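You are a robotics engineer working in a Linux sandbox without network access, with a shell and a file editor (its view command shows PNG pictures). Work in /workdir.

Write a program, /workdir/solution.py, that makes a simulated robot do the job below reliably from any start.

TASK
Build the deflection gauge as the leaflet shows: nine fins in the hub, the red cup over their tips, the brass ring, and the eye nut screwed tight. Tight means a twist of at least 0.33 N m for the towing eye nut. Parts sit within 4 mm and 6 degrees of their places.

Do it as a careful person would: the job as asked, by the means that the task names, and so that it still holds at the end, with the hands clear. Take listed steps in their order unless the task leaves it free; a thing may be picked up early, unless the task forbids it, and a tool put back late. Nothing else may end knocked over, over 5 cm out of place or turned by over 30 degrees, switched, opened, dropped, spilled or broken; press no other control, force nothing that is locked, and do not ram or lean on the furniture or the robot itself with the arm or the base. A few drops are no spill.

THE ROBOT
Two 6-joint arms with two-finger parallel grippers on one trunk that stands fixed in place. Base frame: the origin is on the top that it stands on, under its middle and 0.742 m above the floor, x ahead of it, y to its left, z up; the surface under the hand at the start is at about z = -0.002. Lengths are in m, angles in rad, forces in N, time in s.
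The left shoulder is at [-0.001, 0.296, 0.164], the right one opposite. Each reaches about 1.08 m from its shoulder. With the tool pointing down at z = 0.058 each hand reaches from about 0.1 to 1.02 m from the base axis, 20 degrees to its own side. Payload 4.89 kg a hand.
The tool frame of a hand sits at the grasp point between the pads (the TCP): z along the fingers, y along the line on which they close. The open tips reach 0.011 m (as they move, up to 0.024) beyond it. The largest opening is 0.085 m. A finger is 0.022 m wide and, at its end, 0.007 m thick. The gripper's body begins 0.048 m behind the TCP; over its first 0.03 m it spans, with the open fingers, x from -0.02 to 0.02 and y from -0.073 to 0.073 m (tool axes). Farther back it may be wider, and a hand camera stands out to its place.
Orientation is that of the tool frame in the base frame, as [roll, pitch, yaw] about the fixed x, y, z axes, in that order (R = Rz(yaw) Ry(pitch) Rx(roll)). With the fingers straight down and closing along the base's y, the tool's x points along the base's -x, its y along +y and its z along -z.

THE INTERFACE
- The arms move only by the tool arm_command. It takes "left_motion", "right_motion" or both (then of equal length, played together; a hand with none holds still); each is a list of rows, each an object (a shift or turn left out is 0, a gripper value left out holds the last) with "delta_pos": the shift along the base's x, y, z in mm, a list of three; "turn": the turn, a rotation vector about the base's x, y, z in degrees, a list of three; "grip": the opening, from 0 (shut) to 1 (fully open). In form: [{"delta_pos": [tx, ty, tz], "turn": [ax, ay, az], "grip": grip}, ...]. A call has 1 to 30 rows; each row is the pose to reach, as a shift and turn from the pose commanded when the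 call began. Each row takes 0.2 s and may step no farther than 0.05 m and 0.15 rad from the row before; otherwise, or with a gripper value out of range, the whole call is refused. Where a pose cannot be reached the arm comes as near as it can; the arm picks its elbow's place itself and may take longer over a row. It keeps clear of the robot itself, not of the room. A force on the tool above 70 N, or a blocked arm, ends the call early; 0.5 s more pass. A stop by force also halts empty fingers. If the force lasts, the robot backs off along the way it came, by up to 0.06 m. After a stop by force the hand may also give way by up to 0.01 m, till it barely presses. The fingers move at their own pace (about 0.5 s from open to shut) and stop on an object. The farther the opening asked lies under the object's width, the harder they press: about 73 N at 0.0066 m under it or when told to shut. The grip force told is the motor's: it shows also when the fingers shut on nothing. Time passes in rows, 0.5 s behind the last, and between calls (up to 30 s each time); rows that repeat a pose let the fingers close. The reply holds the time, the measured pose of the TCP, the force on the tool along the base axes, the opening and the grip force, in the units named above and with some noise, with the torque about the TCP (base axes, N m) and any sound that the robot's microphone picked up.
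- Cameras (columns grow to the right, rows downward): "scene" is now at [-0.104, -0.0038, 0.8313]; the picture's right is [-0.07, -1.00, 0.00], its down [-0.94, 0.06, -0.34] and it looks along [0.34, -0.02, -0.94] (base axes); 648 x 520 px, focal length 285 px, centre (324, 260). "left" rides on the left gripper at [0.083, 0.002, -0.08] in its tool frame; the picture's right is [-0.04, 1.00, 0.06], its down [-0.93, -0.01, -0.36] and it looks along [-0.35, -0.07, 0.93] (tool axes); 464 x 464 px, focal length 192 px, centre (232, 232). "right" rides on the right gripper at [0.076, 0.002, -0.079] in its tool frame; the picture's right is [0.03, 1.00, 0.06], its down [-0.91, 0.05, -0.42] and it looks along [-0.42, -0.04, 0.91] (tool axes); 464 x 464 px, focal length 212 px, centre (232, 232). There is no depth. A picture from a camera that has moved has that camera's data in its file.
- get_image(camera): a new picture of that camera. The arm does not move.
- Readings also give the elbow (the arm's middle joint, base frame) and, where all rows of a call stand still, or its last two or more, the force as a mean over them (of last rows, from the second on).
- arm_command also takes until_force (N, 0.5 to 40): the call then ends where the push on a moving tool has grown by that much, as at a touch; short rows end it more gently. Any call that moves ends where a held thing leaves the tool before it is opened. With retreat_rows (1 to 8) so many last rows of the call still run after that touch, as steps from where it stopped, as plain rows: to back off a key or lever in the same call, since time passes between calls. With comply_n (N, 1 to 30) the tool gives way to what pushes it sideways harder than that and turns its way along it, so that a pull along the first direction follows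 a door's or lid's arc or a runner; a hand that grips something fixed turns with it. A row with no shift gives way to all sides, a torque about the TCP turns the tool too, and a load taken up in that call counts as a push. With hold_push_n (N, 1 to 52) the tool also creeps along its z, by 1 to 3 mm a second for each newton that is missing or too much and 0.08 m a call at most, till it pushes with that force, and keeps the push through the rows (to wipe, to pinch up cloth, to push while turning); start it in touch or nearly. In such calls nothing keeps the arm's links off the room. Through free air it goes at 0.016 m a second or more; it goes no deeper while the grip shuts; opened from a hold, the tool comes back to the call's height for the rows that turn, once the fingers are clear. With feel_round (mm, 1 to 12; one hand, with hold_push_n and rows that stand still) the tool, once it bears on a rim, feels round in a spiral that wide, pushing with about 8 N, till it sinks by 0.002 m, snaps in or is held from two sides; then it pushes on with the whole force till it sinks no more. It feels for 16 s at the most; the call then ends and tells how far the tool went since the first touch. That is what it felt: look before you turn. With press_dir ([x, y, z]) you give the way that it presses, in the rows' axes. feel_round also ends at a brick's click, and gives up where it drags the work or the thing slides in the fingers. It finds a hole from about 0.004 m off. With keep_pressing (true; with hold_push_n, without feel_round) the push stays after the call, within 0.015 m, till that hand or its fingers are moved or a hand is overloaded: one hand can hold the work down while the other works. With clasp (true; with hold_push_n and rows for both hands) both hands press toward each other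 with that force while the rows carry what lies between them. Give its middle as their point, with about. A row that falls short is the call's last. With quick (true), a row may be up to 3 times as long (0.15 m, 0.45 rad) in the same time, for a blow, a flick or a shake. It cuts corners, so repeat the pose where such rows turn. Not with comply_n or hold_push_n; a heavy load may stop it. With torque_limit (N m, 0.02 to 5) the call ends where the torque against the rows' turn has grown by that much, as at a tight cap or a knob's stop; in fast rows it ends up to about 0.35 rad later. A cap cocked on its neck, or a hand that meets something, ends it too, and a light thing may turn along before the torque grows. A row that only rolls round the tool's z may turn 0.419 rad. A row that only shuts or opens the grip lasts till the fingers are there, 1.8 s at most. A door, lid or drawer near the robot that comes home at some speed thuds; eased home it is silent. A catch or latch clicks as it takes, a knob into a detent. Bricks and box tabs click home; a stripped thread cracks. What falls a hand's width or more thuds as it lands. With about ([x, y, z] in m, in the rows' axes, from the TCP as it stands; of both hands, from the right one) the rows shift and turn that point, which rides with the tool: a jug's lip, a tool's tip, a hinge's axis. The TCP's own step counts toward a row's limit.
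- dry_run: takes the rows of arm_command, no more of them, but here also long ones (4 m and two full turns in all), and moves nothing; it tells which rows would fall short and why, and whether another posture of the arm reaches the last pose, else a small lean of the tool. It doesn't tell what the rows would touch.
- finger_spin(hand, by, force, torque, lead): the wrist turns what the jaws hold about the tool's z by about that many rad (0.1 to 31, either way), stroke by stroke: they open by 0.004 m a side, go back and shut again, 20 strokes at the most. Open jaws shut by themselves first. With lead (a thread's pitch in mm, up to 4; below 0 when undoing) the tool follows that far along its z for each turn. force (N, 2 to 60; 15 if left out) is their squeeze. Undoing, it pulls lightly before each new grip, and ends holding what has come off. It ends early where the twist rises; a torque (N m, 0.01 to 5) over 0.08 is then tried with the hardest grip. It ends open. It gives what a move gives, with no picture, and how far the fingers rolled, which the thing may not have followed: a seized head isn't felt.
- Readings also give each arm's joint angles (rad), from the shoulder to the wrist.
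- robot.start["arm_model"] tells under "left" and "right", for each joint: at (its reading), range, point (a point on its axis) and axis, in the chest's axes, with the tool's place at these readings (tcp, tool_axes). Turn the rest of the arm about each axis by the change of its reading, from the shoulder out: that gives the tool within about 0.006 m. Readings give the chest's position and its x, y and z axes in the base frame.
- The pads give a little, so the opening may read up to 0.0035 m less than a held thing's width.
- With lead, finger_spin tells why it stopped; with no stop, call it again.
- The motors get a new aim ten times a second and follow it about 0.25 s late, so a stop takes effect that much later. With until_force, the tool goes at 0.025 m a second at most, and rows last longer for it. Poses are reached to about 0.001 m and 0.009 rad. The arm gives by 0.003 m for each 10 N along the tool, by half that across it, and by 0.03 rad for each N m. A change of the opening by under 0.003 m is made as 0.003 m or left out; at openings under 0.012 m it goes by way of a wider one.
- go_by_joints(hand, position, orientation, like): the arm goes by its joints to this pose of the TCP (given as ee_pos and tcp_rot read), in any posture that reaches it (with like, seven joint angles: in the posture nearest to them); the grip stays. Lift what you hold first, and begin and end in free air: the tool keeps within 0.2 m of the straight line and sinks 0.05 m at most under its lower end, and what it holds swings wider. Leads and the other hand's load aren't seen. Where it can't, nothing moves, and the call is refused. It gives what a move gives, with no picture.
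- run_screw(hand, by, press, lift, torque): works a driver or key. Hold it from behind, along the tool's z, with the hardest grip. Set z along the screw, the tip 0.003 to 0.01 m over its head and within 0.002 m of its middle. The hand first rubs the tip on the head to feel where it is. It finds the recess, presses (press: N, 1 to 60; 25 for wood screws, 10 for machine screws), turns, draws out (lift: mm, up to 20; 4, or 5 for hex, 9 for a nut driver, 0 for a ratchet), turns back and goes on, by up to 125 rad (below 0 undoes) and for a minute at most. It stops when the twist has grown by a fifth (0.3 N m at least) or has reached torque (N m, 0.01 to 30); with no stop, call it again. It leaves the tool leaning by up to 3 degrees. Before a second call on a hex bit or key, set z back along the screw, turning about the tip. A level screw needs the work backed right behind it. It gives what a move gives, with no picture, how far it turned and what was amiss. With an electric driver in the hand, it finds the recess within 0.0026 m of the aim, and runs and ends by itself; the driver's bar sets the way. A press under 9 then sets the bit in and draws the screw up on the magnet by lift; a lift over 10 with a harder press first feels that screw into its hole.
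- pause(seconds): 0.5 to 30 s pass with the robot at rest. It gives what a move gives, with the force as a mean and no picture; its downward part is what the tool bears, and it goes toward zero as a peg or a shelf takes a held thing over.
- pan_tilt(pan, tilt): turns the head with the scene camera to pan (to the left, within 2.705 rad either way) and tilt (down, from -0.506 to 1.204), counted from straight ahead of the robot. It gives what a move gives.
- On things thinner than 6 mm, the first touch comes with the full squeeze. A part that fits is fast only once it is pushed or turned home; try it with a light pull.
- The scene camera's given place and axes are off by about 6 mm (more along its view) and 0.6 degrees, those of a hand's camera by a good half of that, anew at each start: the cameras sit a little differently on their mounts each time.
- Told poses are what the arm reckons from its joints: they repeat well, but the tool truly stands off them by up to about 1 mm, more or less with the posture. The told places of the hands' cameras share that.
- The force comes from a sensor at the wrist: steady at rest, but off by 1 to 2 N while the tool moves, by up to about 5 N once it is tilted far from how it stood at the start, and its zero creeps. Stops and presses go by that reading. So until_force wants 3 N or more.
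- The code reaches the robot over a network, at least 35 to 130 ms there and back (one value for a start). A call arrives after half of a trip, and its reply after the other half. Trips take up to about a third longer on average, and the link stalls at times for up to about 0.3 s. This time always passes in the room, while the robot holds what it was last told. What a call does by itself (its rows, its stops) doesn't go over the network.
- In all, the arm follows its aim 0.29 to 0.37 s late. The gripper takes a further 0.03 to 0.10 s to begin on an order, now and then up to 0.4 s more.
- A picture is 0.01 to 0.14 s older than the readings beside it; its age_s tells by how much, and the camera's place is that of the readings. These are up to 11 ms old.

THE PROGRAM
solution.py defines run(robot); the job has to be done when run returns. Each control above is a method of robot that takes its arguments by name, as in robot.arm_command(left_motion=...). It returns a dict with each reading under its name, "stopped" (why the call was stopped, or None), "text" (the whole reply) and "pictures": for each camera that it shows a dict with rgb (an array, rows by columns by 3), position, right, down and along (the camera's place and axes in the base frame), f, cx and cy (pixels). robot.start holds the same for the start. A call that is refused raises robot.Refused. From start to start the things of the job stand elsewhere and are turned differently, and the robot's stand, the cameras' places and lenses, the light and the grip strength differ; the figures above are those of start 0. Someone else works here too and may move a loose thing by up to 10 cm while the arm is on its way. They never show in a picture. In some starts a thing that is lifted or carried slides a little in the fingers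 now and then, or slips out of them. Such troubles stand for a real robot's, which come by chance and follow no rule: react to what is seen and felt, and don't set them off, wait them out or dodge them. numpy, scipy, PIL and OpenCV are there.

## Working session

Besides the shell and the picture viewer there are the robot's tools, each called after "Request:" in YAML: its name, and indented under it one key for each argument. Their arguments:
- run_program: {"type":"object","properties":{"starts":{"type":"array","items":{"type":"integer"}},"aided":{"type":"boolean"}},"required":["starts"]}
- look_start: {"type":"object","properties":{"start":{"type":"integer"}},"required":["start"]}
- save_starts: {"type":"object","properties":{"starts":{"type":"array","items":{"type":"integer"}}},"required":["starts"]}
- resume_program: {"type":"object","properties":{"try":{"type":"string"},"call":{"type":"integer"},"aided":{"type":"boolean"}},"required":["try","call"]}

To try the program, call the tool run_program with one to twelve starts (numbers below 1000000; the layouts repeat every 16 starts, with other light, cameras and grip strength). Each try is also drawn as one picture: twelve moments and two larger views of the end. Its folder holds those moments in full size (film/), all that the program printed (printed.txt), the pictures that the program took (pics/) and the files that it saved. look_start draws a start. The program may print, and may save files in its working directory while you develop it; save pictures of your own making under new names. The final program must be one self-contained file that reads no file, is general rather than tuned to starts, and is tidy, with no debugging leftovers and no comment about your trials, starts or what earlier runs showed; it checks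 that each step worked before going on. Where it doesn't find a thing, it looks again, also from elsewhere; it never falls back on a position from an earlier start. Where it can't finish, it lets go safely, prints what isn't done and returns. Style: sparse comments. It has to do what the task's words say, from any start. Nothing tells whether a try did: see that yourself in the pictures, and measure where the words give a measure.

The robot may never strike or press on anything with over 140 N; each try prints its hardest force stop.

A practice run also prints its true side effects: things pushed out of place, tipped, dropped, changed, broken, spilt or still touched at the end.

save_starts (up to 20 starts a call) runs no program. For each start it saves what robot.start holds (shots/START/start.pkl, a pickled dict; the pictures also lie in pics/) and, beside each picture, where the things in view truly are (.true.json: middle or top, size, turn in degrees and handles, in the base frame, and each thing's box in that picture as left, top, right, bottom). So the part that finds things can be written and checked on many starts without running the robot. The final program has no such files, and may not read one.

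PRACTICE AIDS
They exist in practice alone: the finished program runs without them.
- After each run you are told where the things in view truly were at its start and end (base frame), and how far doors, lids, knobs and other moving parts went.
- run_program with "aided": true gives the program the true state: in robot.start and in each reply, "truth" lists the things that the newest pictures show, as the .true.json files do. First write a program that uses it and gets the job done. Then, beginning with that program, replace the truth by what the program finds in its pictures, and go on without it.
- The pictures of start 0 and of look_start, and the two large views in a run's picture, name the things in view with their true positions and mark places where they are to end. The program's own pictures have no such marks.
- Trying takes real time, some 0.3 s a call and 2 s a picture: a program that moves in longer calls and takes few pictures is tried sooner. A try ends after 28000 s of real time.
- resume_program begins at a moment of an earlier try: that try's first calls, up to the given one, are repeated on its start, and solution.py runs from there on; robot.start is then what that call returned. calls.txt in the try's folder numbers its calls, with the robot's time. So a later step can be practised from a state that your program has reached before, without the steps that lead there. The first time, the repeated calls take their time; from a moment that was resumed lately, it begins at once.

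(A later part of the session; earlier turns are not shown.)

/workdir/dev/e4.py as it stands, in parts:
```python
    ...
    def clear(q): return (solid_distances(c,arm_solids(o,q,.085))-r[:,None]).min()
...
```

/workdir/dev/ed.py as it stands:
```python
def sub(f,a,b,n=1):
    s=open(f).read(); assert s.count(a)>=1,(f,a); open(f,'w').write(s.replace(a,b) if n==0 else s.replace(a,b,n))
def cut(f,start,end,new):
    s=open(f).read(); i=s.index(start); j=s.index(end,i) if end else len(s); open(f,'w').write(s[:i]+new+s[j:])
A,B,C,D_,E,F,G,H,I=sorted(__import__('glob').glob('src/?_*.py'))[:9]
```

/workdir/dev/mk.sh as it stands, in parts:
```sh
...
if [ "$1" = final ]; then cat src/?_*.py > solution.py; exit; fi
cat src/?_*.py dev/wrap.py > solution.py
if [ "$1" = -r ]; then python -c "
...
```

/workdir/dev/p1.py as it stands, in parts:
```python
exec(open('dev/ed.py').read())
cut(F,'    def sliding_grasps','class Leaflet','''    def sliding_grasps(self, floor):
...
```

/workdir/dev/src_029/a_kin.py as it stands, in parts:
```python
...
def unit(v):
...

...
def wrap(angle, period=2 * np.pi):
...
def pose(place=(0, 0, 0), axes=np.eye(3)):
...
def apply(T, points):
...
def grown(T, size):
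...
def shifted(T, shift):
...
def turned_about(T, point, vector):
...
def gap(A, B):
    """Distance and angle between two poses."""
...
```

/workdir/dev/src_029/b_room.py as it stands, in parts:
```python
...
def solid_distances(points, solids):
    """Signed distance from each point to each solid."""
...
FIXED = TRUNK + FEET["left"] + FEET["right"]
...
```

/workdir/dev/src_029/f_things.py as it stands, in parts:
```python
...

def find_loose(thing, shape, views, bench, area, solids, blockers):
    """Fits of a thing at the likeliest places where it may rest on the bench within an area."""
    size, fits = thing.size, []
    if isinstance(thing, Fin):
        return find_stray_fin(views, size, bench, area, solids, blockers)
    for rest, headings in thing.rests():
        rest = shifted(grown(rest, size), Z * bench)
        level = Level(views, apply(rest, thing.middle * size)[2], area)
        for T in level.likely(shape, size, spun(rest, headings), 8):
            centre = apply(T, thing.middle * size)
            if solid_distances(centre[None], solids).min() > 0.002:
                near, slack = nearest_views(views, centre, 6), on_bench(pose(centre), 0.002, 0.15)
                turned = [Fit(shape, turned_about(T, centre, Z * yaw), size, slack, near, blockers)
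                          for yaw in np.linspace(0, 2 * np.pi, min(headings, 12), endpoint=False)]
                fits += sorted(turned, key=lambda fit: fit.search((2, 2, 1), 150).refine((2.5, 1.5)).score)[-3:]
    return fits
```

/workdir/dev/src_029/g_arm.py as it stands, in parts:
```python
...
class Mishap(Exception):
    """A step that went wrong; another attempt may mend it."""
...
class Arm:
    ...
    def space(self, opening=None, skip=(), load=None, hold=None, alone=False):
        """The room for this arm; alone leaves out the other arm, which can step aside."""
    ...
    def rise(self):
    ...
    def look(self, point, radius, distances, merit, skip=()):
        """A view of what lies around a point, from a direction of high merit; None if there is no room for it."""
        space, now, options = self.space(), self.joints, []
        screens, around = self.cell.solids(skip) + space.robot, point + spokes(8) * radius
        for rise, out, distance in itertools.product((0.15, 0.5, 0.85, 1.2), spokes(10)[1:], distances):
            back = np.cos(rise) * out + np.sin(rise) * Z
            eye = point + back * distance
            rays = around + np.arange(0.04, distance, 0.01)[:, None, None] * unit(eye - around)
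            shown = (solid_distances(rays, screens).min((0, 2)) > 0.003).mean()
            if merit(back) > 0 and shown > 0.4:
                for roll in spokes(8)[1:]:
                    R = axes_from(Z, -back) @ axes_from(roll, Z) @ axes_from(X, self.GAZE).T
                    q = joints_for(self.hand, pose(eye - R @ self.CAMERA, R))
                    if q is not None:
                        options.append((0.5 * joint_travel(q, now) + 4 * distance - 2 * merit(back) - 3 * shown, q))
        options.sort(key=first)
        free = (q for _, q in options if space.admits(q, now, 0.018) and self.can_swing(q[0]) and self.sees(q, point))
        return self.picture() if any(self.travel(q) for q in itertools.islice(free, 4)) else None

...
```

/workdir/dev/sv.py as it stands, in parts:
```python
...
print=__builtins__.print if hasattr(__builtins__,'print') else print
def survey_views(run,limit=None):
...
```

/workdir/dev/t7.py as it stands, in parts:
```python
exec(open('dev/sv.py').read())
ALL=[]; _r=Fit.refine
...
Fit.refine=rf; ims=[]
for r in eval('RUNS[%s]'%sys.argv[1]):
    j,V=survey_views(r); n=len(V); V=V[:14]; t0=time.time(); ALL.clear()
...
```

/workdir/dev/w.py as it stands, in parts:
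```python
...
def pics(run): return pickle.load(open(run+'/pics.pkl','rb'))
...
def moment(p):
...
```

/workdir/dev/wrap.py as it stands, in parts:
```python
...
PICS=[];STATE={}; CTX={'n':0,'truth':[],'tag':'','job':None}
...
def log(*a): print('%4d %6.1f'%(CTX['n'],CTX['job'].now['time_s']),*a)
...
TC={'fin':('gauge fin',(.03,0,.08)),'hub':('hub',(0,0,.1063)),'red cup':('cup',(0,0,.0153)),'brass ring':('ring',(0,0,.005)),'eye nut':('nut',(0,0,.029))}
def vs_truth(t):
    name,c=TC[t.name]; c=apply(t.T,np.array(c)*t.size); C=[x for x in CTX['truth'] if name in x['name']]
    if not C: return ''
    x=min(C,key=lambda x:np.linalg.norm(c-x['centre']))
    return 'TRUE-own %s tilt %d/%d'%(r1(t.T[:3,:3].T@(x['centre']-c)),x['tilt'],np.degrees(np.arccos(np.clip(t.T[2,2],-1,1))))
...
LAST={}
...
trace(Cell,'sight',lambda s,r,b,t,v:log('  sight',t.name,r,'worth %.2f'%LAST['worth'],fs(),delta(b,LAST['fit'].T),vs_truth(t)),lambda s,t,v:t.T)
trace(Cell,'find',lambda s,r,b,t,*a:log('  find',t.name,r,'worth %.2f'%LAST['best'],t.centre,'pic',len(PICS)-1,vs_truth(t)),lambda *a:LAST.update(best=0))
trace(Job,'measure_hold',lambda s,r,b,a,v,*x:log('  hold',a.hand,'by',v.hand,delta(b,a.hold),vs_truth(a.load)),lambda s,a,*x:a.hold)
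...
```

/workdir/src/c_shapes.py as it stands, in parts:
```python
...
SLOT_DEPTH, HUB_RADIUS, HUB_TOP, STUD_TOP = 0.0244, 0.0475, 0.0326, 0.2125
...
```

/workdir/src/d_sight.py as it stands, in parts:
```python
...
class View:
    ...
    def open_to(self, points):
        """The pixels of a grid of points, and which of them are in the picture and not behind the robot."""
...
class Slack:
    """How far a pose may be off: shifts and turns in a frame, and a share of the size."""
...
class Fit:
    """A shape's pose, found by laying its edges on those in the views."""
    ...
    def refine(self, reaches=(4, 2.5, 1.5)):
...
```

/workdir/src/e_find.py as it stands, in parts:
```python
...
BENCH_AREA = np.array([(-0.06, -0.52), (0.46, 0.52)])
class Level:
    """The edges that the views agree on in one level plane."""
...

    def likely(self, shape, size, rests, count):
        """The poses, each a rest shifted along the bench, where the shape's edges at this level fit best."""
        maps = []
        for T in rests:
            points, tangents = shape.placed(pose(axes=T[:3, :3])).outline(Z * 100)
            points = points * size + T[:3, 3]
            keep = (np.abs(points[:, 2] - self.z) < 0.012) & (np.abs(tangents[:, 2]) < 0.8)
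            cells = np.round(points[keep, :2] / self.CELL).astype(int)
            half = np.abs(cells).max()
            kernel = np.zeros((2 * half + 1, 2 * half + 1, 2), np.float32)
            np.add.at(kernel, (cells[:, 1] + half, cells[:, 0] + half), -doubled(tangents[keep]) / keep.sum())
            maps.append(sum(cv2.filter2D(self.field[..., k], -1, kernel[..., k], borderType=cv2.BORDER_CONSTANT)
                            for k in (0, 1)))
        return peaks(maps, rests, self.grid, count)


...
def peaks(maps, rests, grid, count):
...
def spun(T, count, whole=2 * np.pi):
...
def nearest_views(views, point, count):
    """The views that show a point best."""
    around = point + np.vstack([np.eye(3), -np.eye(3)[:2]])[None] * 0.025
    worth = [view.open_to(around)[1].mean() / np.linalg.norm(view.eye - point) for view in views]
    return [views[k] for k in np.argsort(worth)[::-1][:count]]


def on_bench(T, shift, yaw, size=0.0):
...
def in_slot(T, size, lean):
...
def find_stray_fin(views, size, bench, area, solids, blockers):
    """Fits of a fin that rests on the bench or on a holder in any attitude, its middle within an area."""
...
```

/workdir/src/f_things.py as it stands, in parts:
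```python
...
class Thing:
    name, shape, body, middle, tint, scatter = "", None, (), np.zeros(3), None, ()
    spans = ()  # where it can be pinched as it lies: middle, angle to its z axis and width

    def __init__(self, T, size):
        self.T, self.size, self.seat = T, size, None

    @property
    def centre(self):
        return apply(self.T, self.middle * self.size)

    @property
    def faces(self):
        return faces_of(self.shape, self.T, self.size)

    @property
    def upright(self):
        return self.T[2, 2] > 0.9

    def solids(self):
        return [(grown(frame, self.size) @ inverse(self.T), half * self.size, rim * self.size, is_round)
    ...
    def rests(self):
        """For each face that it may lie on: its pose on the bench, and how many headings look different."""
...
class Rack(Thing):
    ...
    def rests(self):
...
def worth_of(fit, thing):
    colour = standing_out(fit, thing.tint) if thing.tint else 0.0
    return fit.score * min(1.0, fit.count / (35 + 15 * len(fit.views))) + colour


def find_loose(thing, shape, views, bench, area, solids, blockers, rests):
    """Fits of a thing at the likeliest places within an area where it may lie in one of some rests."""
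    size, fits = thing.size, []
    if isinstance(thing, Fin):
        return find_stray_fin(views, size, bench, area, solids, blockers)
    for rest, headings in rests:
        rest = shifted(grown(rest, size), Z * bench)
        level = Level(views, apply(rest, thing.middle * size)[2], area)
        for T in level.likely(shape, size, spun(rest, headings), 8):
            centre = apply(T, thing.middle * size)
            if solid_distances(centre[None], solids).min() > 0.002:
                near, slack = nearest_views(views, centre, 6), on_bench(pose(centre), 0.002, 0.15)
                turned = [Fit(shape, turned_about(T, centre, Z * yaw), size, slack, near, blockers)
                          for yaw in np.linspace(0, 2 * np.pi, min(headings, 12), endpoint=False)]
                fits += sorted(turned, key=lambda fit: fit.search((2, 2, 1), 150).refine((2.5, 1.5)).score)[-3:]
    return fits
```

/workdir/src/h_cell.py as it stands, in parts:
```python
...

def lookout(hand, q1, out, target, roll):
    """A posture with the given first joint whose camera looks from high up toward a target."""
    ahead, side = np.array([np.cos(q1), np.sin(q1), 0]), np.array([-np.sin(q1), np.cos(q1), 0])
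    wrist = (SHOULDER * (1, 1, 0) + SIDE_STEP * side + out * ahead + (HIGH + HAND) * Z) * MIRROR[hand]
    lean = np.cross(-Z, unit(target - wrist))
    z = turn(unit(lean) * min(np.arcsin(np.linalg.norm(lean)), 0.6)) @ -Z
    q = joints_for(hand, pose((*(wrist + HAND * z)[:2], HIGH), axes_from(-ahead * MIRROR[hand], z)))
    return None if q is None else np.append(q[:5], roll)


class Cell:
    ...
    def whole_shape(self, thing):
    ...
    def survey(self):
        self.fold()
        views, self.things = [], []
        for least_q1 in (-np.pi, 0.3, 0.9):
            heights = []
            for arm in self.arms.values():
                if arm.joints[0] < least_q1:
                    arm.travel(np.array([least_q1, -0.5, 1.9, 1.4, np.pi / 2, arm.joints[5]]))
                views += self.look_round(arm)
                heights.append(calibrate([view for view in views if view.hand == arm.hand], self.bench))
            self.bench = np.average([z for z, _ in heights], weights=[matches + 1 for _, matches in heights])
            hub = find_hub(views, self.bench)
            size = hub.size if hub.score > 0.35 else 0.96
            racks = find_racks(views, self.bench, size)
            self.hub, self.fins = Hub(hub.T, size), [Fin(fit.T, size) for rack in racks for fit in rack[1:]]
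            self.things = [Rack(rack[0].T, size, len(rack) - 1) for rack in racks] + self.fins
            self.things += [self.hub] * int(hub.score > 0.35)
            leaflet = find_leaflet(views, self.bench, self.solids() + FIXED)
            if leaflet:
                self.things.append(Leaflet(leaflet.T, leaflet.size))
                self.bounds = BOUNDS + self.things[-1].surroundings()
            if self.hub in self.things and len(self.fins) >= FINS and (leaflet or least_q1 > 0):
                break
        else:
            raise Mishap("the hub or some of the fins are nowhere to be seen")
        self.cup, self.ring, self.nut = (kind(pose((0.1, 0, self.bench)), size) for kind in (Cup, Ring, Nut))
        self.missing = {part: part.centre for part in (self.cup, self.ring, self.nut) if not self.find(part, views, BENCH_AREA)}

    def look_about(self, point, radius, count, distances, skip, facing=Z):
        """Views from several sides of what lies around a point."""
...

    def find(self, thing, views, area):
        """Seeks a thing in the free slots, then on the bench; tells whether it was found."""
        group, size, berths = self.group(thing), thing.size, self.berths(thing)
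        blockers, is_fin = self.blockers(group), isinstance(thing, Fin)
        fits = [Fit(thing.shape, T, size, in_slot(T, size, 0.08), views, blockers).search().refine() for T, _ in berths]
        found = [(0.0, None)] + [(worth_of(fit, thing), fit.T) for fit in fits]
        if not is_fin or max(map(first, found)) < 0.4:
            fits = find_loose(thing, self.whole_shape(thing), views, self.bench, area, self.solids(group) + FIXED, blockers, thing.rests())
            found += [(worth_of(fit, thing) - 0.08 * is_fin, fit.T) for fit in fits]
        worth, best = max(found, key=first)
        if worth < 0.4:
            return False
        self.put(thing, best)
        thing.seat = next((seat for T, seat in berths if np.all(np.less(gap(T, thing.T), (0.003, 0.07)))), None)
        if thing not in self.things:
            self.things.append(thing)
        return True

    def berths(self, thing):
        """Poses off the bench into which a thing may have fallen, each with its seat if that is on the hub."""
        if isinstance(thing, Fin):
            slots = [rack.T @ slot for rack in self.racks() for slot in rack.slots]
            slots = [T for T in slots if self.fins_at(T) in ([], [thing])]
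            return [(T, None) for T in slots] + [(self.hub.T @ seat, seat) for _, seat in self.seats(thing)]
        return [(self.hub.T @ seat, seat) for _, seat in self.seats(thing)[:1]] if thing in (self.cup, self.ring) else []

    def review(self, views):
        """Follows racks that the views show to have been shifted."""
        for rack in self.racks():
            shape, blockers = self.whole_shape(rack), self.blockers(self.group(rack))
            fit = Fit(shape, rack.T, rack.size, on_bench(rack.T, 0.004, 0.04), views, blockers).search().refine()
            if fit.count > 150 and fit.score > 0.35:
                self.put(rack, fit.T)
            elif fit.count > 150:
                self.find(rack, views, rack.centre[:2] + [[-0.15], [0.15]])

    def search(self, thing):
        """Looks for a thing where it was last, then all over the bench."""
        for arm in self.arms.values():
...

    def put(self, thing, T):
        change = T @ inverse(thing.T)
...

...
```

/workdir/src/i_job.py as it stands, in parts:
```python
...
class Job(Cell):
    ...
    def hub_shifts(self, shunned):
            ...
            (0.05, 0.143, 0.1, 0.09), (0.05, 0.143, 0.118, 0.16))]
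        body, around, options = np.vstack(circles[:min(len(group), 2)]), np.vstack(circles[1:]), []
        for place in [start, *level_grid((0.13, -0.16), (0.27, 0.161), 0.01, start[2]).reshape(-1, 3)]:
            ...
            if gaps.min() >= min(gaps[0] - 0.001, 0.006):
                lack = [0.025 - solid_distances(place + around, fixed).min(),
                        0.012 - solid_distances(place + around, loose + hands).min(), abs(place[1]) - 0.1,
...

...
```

View /workdir/dev/a.png

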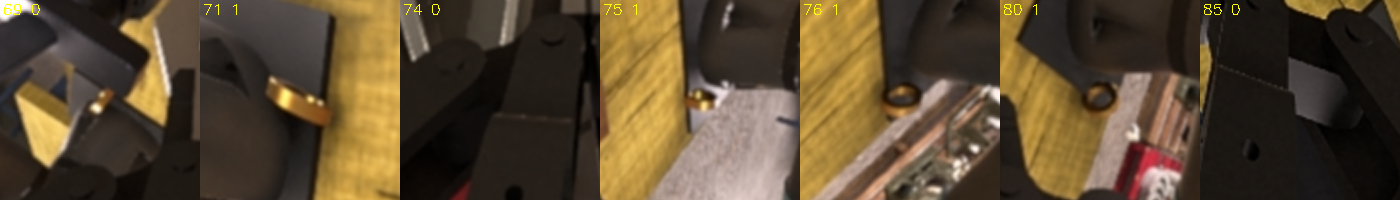

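```bash
cd /workdir && export OMP_NUM_THREADS=1 OPENBLAS_NUM_THREADS=1 && python - <<'EOF'
exec(open('dev/ed.py').read())
cut(F,"def find_loose(",None,'''def find_loose(thing, shape, views, bench, area, solids, blockers):
    """The likeliest poses, with their worth, in which a thing may rest within an area."""
    size, middle, fits = thing.size, thing.middle * thing.size, []
    if isinstance(thing, Fin):
        return [(worth_of(fit, thing) - 0.08, fit.T) for fit in find_stray_fin(views, size, bench, area, solids, blockers)]
    for floor, (rest, headings) in itertools.product((0, HUB_TOP * size)[:1 + thing.small], thing.rests()):
        rest = shifted(grown(rest, size), Z * (bench + floor))
        level = Level(views, apply(rest, middle)[2], area)
        free, under = (solid_distances(level.grid + Z * (z - level.z), solids).min(-1) for z in (level.z, bench + floor))
        for T in level.likely(shape, size, spun(rest, headings), 2 if floor else 7, (free > 0.002) & (under * floor < 1e-4)):
            centre = apply(T, middle)
            near, slack = nearest_views(views, centre, 6), on_bench(pose(centre), 0.002, 0.15)
            turned = [Fit(shape, turned_about(T, centre, Z * yaw), size, slack, near, blockers)
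                      for yaw in np.linspace(0, 2 * np.pi, min(headings, 12), endpoint=False)]
            fits += sorted(turned, key=lambda fit: fit.search((2, 2, 1), 150).refine((2.5, 1.5)).score)[-3:]
    found = sorted(((worth_of(fit, thing), fit) for fit in fits), key=first)
    for _, fit in found[-6:] * thing.small:  # it may lean on something
        fit = Fit(shape, fit.T, size, Slack(pose(apply(fit.T, middle)), 0.004, 0.3), fit.views, blockers).search().refine()
        found.append((worth_of(fit, thing) - 0.1, fit))
    return [(worth, fit.T) for worth, fit in found]
''')
sub(F,"tint, scatter = \"\", None, (), np.zeros(3), None, ()\n","tint, scatter = \"\", None, (), np.zeros(3), None, ()\n")
sub(F,"""    @property
    def upright(self):""","""    @property
    def small(self):
        return self.tint is not None

    @property
    def upright(self):""")
sub(F,"if thing.tint else 0.0","if thing.small else 0.0")
sub(E,"def likely(self, shape, size, rests, count):","def likely(self, shape, size, rests, count, allowed=True):")
sub(E,"        return peaks(maps, rests, self.grid, count)","        return peaks(np.where(allowed, maps, -1), rests, self.grid, count)")
cut(H,"            fits = find_loose(","        worth, best =","            found += find_loose(thing, self.whole_shape(thing), views, self.bench, area, self.solids(group) + FIXED, blockers)\n")
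EOF
cat > dev/t8.py <<'EOF'
exec(open('dev/sv.py').read())
P=pics('runs/031_start55'); c=np.array([.016,-.325,.013]); ims=[]
_fl=find_loose
def find_loose(t,*a):
    r=_fl(t,*a); r.sort(key=first); print(t.name,[('%.2f'%w,apply(T,t.middle*t.size).round(3),round(np.degrees(np.arccos(T[2,2])))) for w,T in r[::-1][:3]]); return r
for ks in ([66,67,68],[69,70,71,72],[73,74,75,76],[77,78,79,80]):
    V=[moment(P[k])[1] for k in ks]; j=moment(P[ks[0]])[0]; t0=time.time()
    print(ks,j.find(j.ring,V,np.array([.05,-.36])+[[-.14],[.14]]),time.time()-t0)
EOF
python dev/t8.py; cat dev/t5.py
```

```text
brass ring [('0.37', array([ 0.095, -0.158,  0.013]), 90), ('0.36', array([ 0.095, -0.159,  0.013]), 90), ('0.34', array([ 0.096, -0.186,  0.013]), 90)]
[66, 67, 68] False 2.9388561248779297
brass ring [('0.31', array([ 0.02 , -0.314,  0.013]), 90), ('0.30', array([ 0.018, -0.314,  0.013]), 90), ('0.27', array([ 0.02 , -0.314,  0.013]), 90)]
[69, 70, 71, 72] False 3.4237749576568604
brass ring [('0.26', array([ 0.133, -0.197, -0.002]), 19), ('0.26', array([ 0.137, -0.302, -0.001]), 0), ('0.26', array([ 0.183, -0.467, -0.002]), 0)]
[73, 74, 75, 76] False 3.7518396377563477
brass ring [('0.22', array([ 0.18 , -0.467, -0.001]), 0), ('0.18', array([ 0.136, -0.444,  0.046]), 90), ('0.17', array([ 0.132, -0.294,  0.013]), 90)]
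[77, 78, 79, 80] False 3.4310221672058105
exec(open('dev/w.py').read())
def so(fit,tint):
    faces=faces_of(fit.shape,fit.T,fit.size); middle=(faces.min((0,1))+faces.max((0,1)))/2; out=[]
    for view in fit.views:
        grid=middle+level_grid((-.045,-.045),(.045,.045),.002,0)@axes_from(view.T[:3,0],middle-view.eye).T
        tint_,shown=tints(view,grid)
        mask=np.float32(face_ranges(view.eye,unit(grid-view.eye).reshape(-1,3),faces)<9).reshape(shown.shape)
        w=(mask-cv2.GaussianBlur(mask,(0,0),2))*shown
        if w.max()>0 and w.min()<0: out.append(np.average(tint_@tint,weights=np.maximum(w,0))-np.average(tint_@tint,weights=np.maximum(-w,0)))
    return np.median(out or [0])
ims=[]
for r in eval("sorted(glob.glob('runs/02[02]_*'))[%s]"%sys.argv[1]):
    P=pics(r); S=pickle.load(open(r+'/state.pkl','rb')); st=S[sorted(S)[1]][1]
    V=[]
    for p in P:
        if p['n']<=sorted(S)[1]: p['state']=st; j,v=moment(p); V.append(v)
    out=r[5:]
    if 'start25' in r: restore(j,S[sorted(S)[2]][1])
    for t in (j.nut,):
        fits=find_loose(t,t.shape,V,j.bench,BENCH_AREA,j.solids([t])+FIXED,j.blockers([t]))
        for f in fits: f.so=so(f,t.tint); f.s=f.score*min(1,f.count/50)
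        for true,key in ((True,lambda f:f.s+f.so),(False,lambda f:f.s+f.so),(False,lambda f:f.so)):
            F=[f for f in fits if (np.linalg.norm(apply(f.T,t.middle*t.size)-t.centre)<.02)==true]
            if F: 
                f=max(F,key=key); out+=' | %.2f %3d (%5.2f %5.2f) d %.3f'%(f.s,f.count,standing_out(f,t.tint),f.so,np.linalg.norm(apply(f.T,t.middle*t.size)-t.centre))
                im=overlay(f.views[0],[(t.shape,f.T,t.size)],150); ims.append(np.zeros((150,150,3),np.uint8) if im is None else im)
    print(out,flush=True)
show(ims,6,'dev/a%s.png'%sys.argv[1][0])
```

```bash
cd /workdir && export OMP_NUM_THREADS=1 OPENBLAS_NUM_THREADS=1 && python - <<'EOF'
exec(open('dev/ed.py').read())
cut(H,"    def find(self","    def berths(",'''    def find(self, thing, views, area):
        """Seeks a thing in the free slots, then on the bench; gives the worth and the pose of the best fit."""
        group, size = self.group(thing), thing.size
        blockers, solids = self.blockers(group), self.solids(group) + FIXED
        fits = [Fit(thing.shape, T, size, in_slot(T, size, 0.08), views, blockers).search().refine()
                for T, _ in self.berths(thing)]
        found = [(0.0, None)] + [(worth_of(fit, thing), fit.T) for fit in fits]
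        if max(map(first, found)) < SURE:
            found += find_loose(thing, self.whole_shape(thing), views, self.bench, area, solids, blockers)
        return max(found, key=first)

    def adopt(self, thing, worth, T, least=LIKELY):
        """Takes a thing to be in a pose if the fit is worth enough, and tells whether it is."""
        if worth >= least:
            self.put(thing, T)
            thing.seat = next((seat for G, seat in self.berths(thing) if np.all(np.less(gap(G, T), (0.003, 0.07)))), None)
            self.things += [thing] * (thing not in self.things)
        return worth >= least

''')
sub(H,"                self.find(rack, views, rack.centre[:2] + [[-0.15], [0.15]])","                self.adopt(rack, *self.find(rack, views, around(rack.centre, 0.15)))")
sub(H,"        self.missing = {part: part.centre for part in (self.cup, self.ring, self.nut) if not self.find(part, views, BENCH_AREA)}",
"""        self.missing = {part: part.centre for part in (self.cup, self.ring, self.nut)
                        if not self.adopt(part, *self.find(part, views, BENCH_AREA))}""")
cut(H,"    def search(self, thing):","    def put(",'''    def examine(self, thing, views):
        """A closer look at where a thing seems to be; gives what find gives."""
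        facing, radius = (thing.T[:3, 1], 0.04) if isinstance(thing, Fin) else (Z, 0.02)
        try:
            close = self.look_about(thing.centre, radius, 2, (0.18, 0.24, 0.32, 0.4), self.group(thing), facing)
        finally:
            self.things.remove(thing)
            thing.seat = None
        return self.find(thing, close + nearest_views(views, thing.centre, 3 - len(close)), around(thing.centre, 0.03))

    def search(self, thing):
        """Looks for a thing where it was last, then all over the bench."""
        for arm in self.arms.values():
            arm.rise()
        last, views, best = np.append(self.missing[thing][:2], self.bench + 0.03), [], (0.0, None)
        spots = [np.array([x, y * side, last[2]]) for x, y in SEARCH_SPOTS for side in (-1, 1)]
        for spot in [last] + sorted(spots, key=lambda spot: np.linalg.norm(spot - last)):
            fresh = self.look_about(spot, 0.07, 3 if spot is last else 2, (0.26, 0.33, 0.4), self.group(thing))
            if fresh:
                views = nearest_views(views, spot, 2) + fresh
                self.review(views)
                if self.adopt(thing, *self.find(thing, views, around(spot, 0.14)), POSSIBLE):
                    best = max(best, self.examine(thing, views), key=first)
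                if best[0] >= SURE:
                    break
        if not self.adopt(thing, *best):
            raise Mishap(f"the {thing.name} is nowhere to be seen")
        del self.missing[thing]

''')
sub(H,"def lookout(",'''POSSIBLE, LIKELY, SURE = 0.28, 0.4, 0.5
SEARCH_SPOTS = (0.05, 0.12), (0.05, 0.3), (0.27, 0.12), (0.29, 0.36), (0.25, 0.6), (0.5, 0.3)


def around(point, reach):
    return point[:2] + [[-reach], [reach]]


def lookout(''')
sub(G,"screens, around = self.cell.solids(skip) + space.robot, point","screens, rim = self.cell.solids(skip) + space.robot, point")
sub(G,"rays = around + np.arange(0.04, distance, 0.01)[:, None, None] * unit(eye - around)","rays = rim + np.arange(0.04, distance, 0.01)[:, None, None] * unit(eye - rim)")
sub(E,"around = point + np.vstack","nearby = point + np.vstack"); sub(E,"view.open_to(around)","view.open_to(nearby)")
sub(I,"body, around, options","body, halo, options"); sub(I,"place + around","place + halo",0)
sub('dev/wrap.py',"log('  find',t.name,r,'worth %.2f'%LAST['best'],t.centre,'pic',len(PICS)-1,vs_truth(t))","log('  find',t.name,'worth %.2f'%r[0],'pic',len(PICS)-1,*([apply(r[1],t.middle*t.size),vs_truth(t,r[1])] if r[0] else []))")
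sub('dev/wrap.py',"""def vs_truth(t):
    name,c=TC[t.name]""","""def vs_truth(t,T=None):
    if T is not None: t=__import__('copy').copy(t); t.T=T
    if t.name not in TC: return ''
    name,c=TC[t.name]""")
EOF
cat dev/x2.py; cat > dev/t5.py <<'EOF'
exec(open('dev/sv.py').read())
_fl=find_loose; OUT=[]
def find_loose(t,*a):
    r=_fl(t,*a); r.sort(key=first); c=lambda T:apply(T,t.middle*t.size); w,T=r[-1]
    OUT.append('%.2f d%.0f t%.0f | %.2f %.2f'%(w,1000*np.linalg.norm(c(T)-t.centre),np.degrees(np.arccos(min(1,T[2,2]))),max([0]+[w for w,G in r if np.linalg.norm(c(G)-c(T))>.03]),max([0]+[w for w,G in r if np.linalg.norm(c(G)-c(T))<.03 and abs(G[2,2]-T[2,2])>.3]))); return r
for r in eval('RUNS[%s]'%sys.argv[1]):
    j,V=survey_views(r); t0=time.time(); OUT.clear()
    for t in (j.cup,j.ring,j.nut):
        if t in j.things: j.things.remove(t)
    for t in (j.cup,j.ring,j.nut): j.adopt(t,*j.find(t,V,BENCH_AREA))
    print(r[5:].replace('start',''),'   '.join(OUT),'%.0f'%(time.time()-t0),flush=True)
EOF
(timeout 570 python dev/t5.py 0::2 > dev/a1.txt 2>&1 & timeout 570 python dev/t5.py 1::2 > dev/a2.txt 2>&1; wait); cat dev/a1.txt dev/a2.txt
```

```text
def experiment(job):
    rng=np.random.default_rng(int(job.hub.size*1e6)); job.attempt(job.place_hub)
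    def drop():
        fins=[f for f in job.fins if f.seat is None]
        arm=job.pick_up([fins[i] for i in rng.permutation(len(fins))[:3]]); fin=arm.load
        T=turned_about(shifted(arm.tool,rng.uniform((-.008,-.008,-.015),(.008,.008,.005))),fin.centre,rng.normal(0,.03,3))
        arm.move(T); arm.carry(None); arm.grip(0.02); arm.grip(0.0)
        job.things.remove(fin); job.missing[fin]=fin.centre; return fin
    for k in range(3):
        CTX['tag']='drop%d'%k
        try: fin=drop()
        except Mishap as e: log(e); fin=list(job.missing)[0]
        STATE[CTX['n']]=(2,snapshot(job)); log('STEP dropped')
        if not job.attempt(lambda:fin.seat is not None or job.set_part([fin],job.poke_fin)):
            log('FAILED',k)
            if job.missing or job.holder(fin): break
    job.attempt(job.stand_back,False); log('DONE')
029_32 0.73 d0 t0 | 0.25 0.53   0.70 d0 t0 | 0.43 0.00   0.48 d0 t103 | 0.26 0.00 55
031_49 0.89 d0 t0 | 0.32 0.71   0.63 d0 t0 | 0.49 0.34   0.53 d0 t103 | 0.23 0.00 57
031_50 0.82 d0 t0 | 0.26 0.64   0.82 d0 t0 | 0.44 0.00   0.50 d0 t103 | 0.26 0.00 56
031_51 0.82 d0 t0 | 0.27 0.56   0.70 d0 t0 | 0.37 0.00   0.62 d0 t103 | 0.28 0.00 55
029_36 0.71 d0 t0 | 0.37 0.53   0.69 d0 t0 | 0.42 0.22   0.63 d0 t103 | 0.27 0.00 55
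029_37 0.89 d0 t0 | 0.28 0.66   0.75 d0 t0 | 0.37 0.00   0.53 d0 t103 | 0.29 0.00 50
022_22 0.83 d0 t0 | 0.30 0.58   0.68 d0 t0 | 0.31 0.48   0.67 d0 t103 | 0.39 0.30 51
031_54 0.69 d0 t0 | 0.29 0.27   0.64 d0 t0 | 0.31 0.46   0.63 d0 t103 | 0.31 0.00 51
029_39 0.81 d0 t0 | 0.31 0.61   0.77 d0 t0 | 0.48 0.19   0.58 d0 t103 | 0.29 0.32 49
022_24 0.82 d0 t0 | 0.33 0.59   0.76 d0 t0 | 0.42 0.20   0.59 d0 t103 | 0.32 0.35 52
029_33 0.93 d0 t0 | 0.30 0.70   0.75 d0 t0 | 0.54 0.40   0.51 d0 t103 | 0.27 0.00 55
029_34 0.78 d0 t0 | 0.25 0.57   0.64 d0 t0 | 0.45 0.00   0.74 d0 t103 | 0.30 0.00 57
029_35 0.84 d0 t0 | 0.26 0.62   0.71 d0 t0 | 0.51 0.00   0.51 d0 t103 | 0.28 0.00 53
022_20 0.61 d0 t0 | 0.33 0.48   0.71 d0 t0 | 0.40 0.19   0.66 d0 t103 | 0.26 0.00 67
031_52 0.71 d0 t0 | 0.38 0.50   0.72 d0 t0 | 0.37 0.13   0.71 d0 t103 | 0.29 0.00 54
031_53 0.84 d0 t0 | 0.26 0.66   0.63 d0 t0 | 0.34 0.45   0.60 d0 t103 | 0.25 0.00 49
029_38 0.76 d0 t0 | 0.32 0.59   0.69 d0 t0 | 0.37 0.18   0.51 d0 t103 | 0.29 0.00 48
022_23 0.84 d0 t0 | 0.31 0.64   0.72 d0 t0 | 0.43 0.00   0.47 d0 t103 | 0.25 0.00 51
031_55 0.74 d0 t0 | 0.35 0.52   0.64 d0 t0 | 0.35 0.00   0.79 d0 t103 | 0.28 0.00 50
029_40 0.77 d0 t0 | 0.33 0.56   0.78 d0 t0 | 0.41 0.26   0.57 d0 t103 | 0.24 0.34 51
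```

```bash
cd /workdir && wc -l src/*.py && cat dev/mk.sh && cat dev/ed.py
```

```text
   149 src/a_kin.py
   216 src/b_room.py
   117 src/c_shapes.py
   310 src/d_sight.py
   225 src/e_find.py
   240 src/f_things.py
   216 src/g_arm.py
   241 src/h_cell.py
   456 src/i_job.py
  2170 total
#!/bin/bash
# mk.sh [final] | [-r RUN CALL] [extra.py]   (CALL: a step start or a picture's call)
cd /workdir
if [ "$1" = final ]; then cat src/?_*.py > solution.py; exit; fi
cat src/?_*.py dev/wrap.py > solution.py
if [ "$1" = -r ]; then python -c "
import pickle,zlib,base64
S=pickle.load(open('$2/state.pkl','rb'))
if $3 in S: s=S[$3]
else: s=(S[max([k for k in S if k<$3])][0] if S else 0,[p for p in pickle.load(open('$2/pics.pkl','rb')) if p['n']==$3][0]['state'])
s=(${STEP:-s[0]},s[1])
print('RESUME=',base64.b64encode(zlib.compress(pickle.dumps(s)))); print('CTX[\"n\"]=$3')" >> solution.py; shift 3; fi
for f in "$@"; do cat $f >> solution.py; done
python -m py_compile solution.py
def sub(f,a,b,n=1):
    s=open(f).read(); assert s.count(a)>=1,(f,a); open(f,'w').write(s.replace(a,b) if n==0 else s.replace(a,b,n))
def cut(f,start,end,new):
    s=open(f).read(); i=s.index(start); j=s.index(end,i) if end else len(s); open(f,'w').write(s[:i]+new+s[j:])
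A,B,C,D_,E,F,G,H,I=sorted(__import__('glob').glob('src/?_*.py'))[:9]
```

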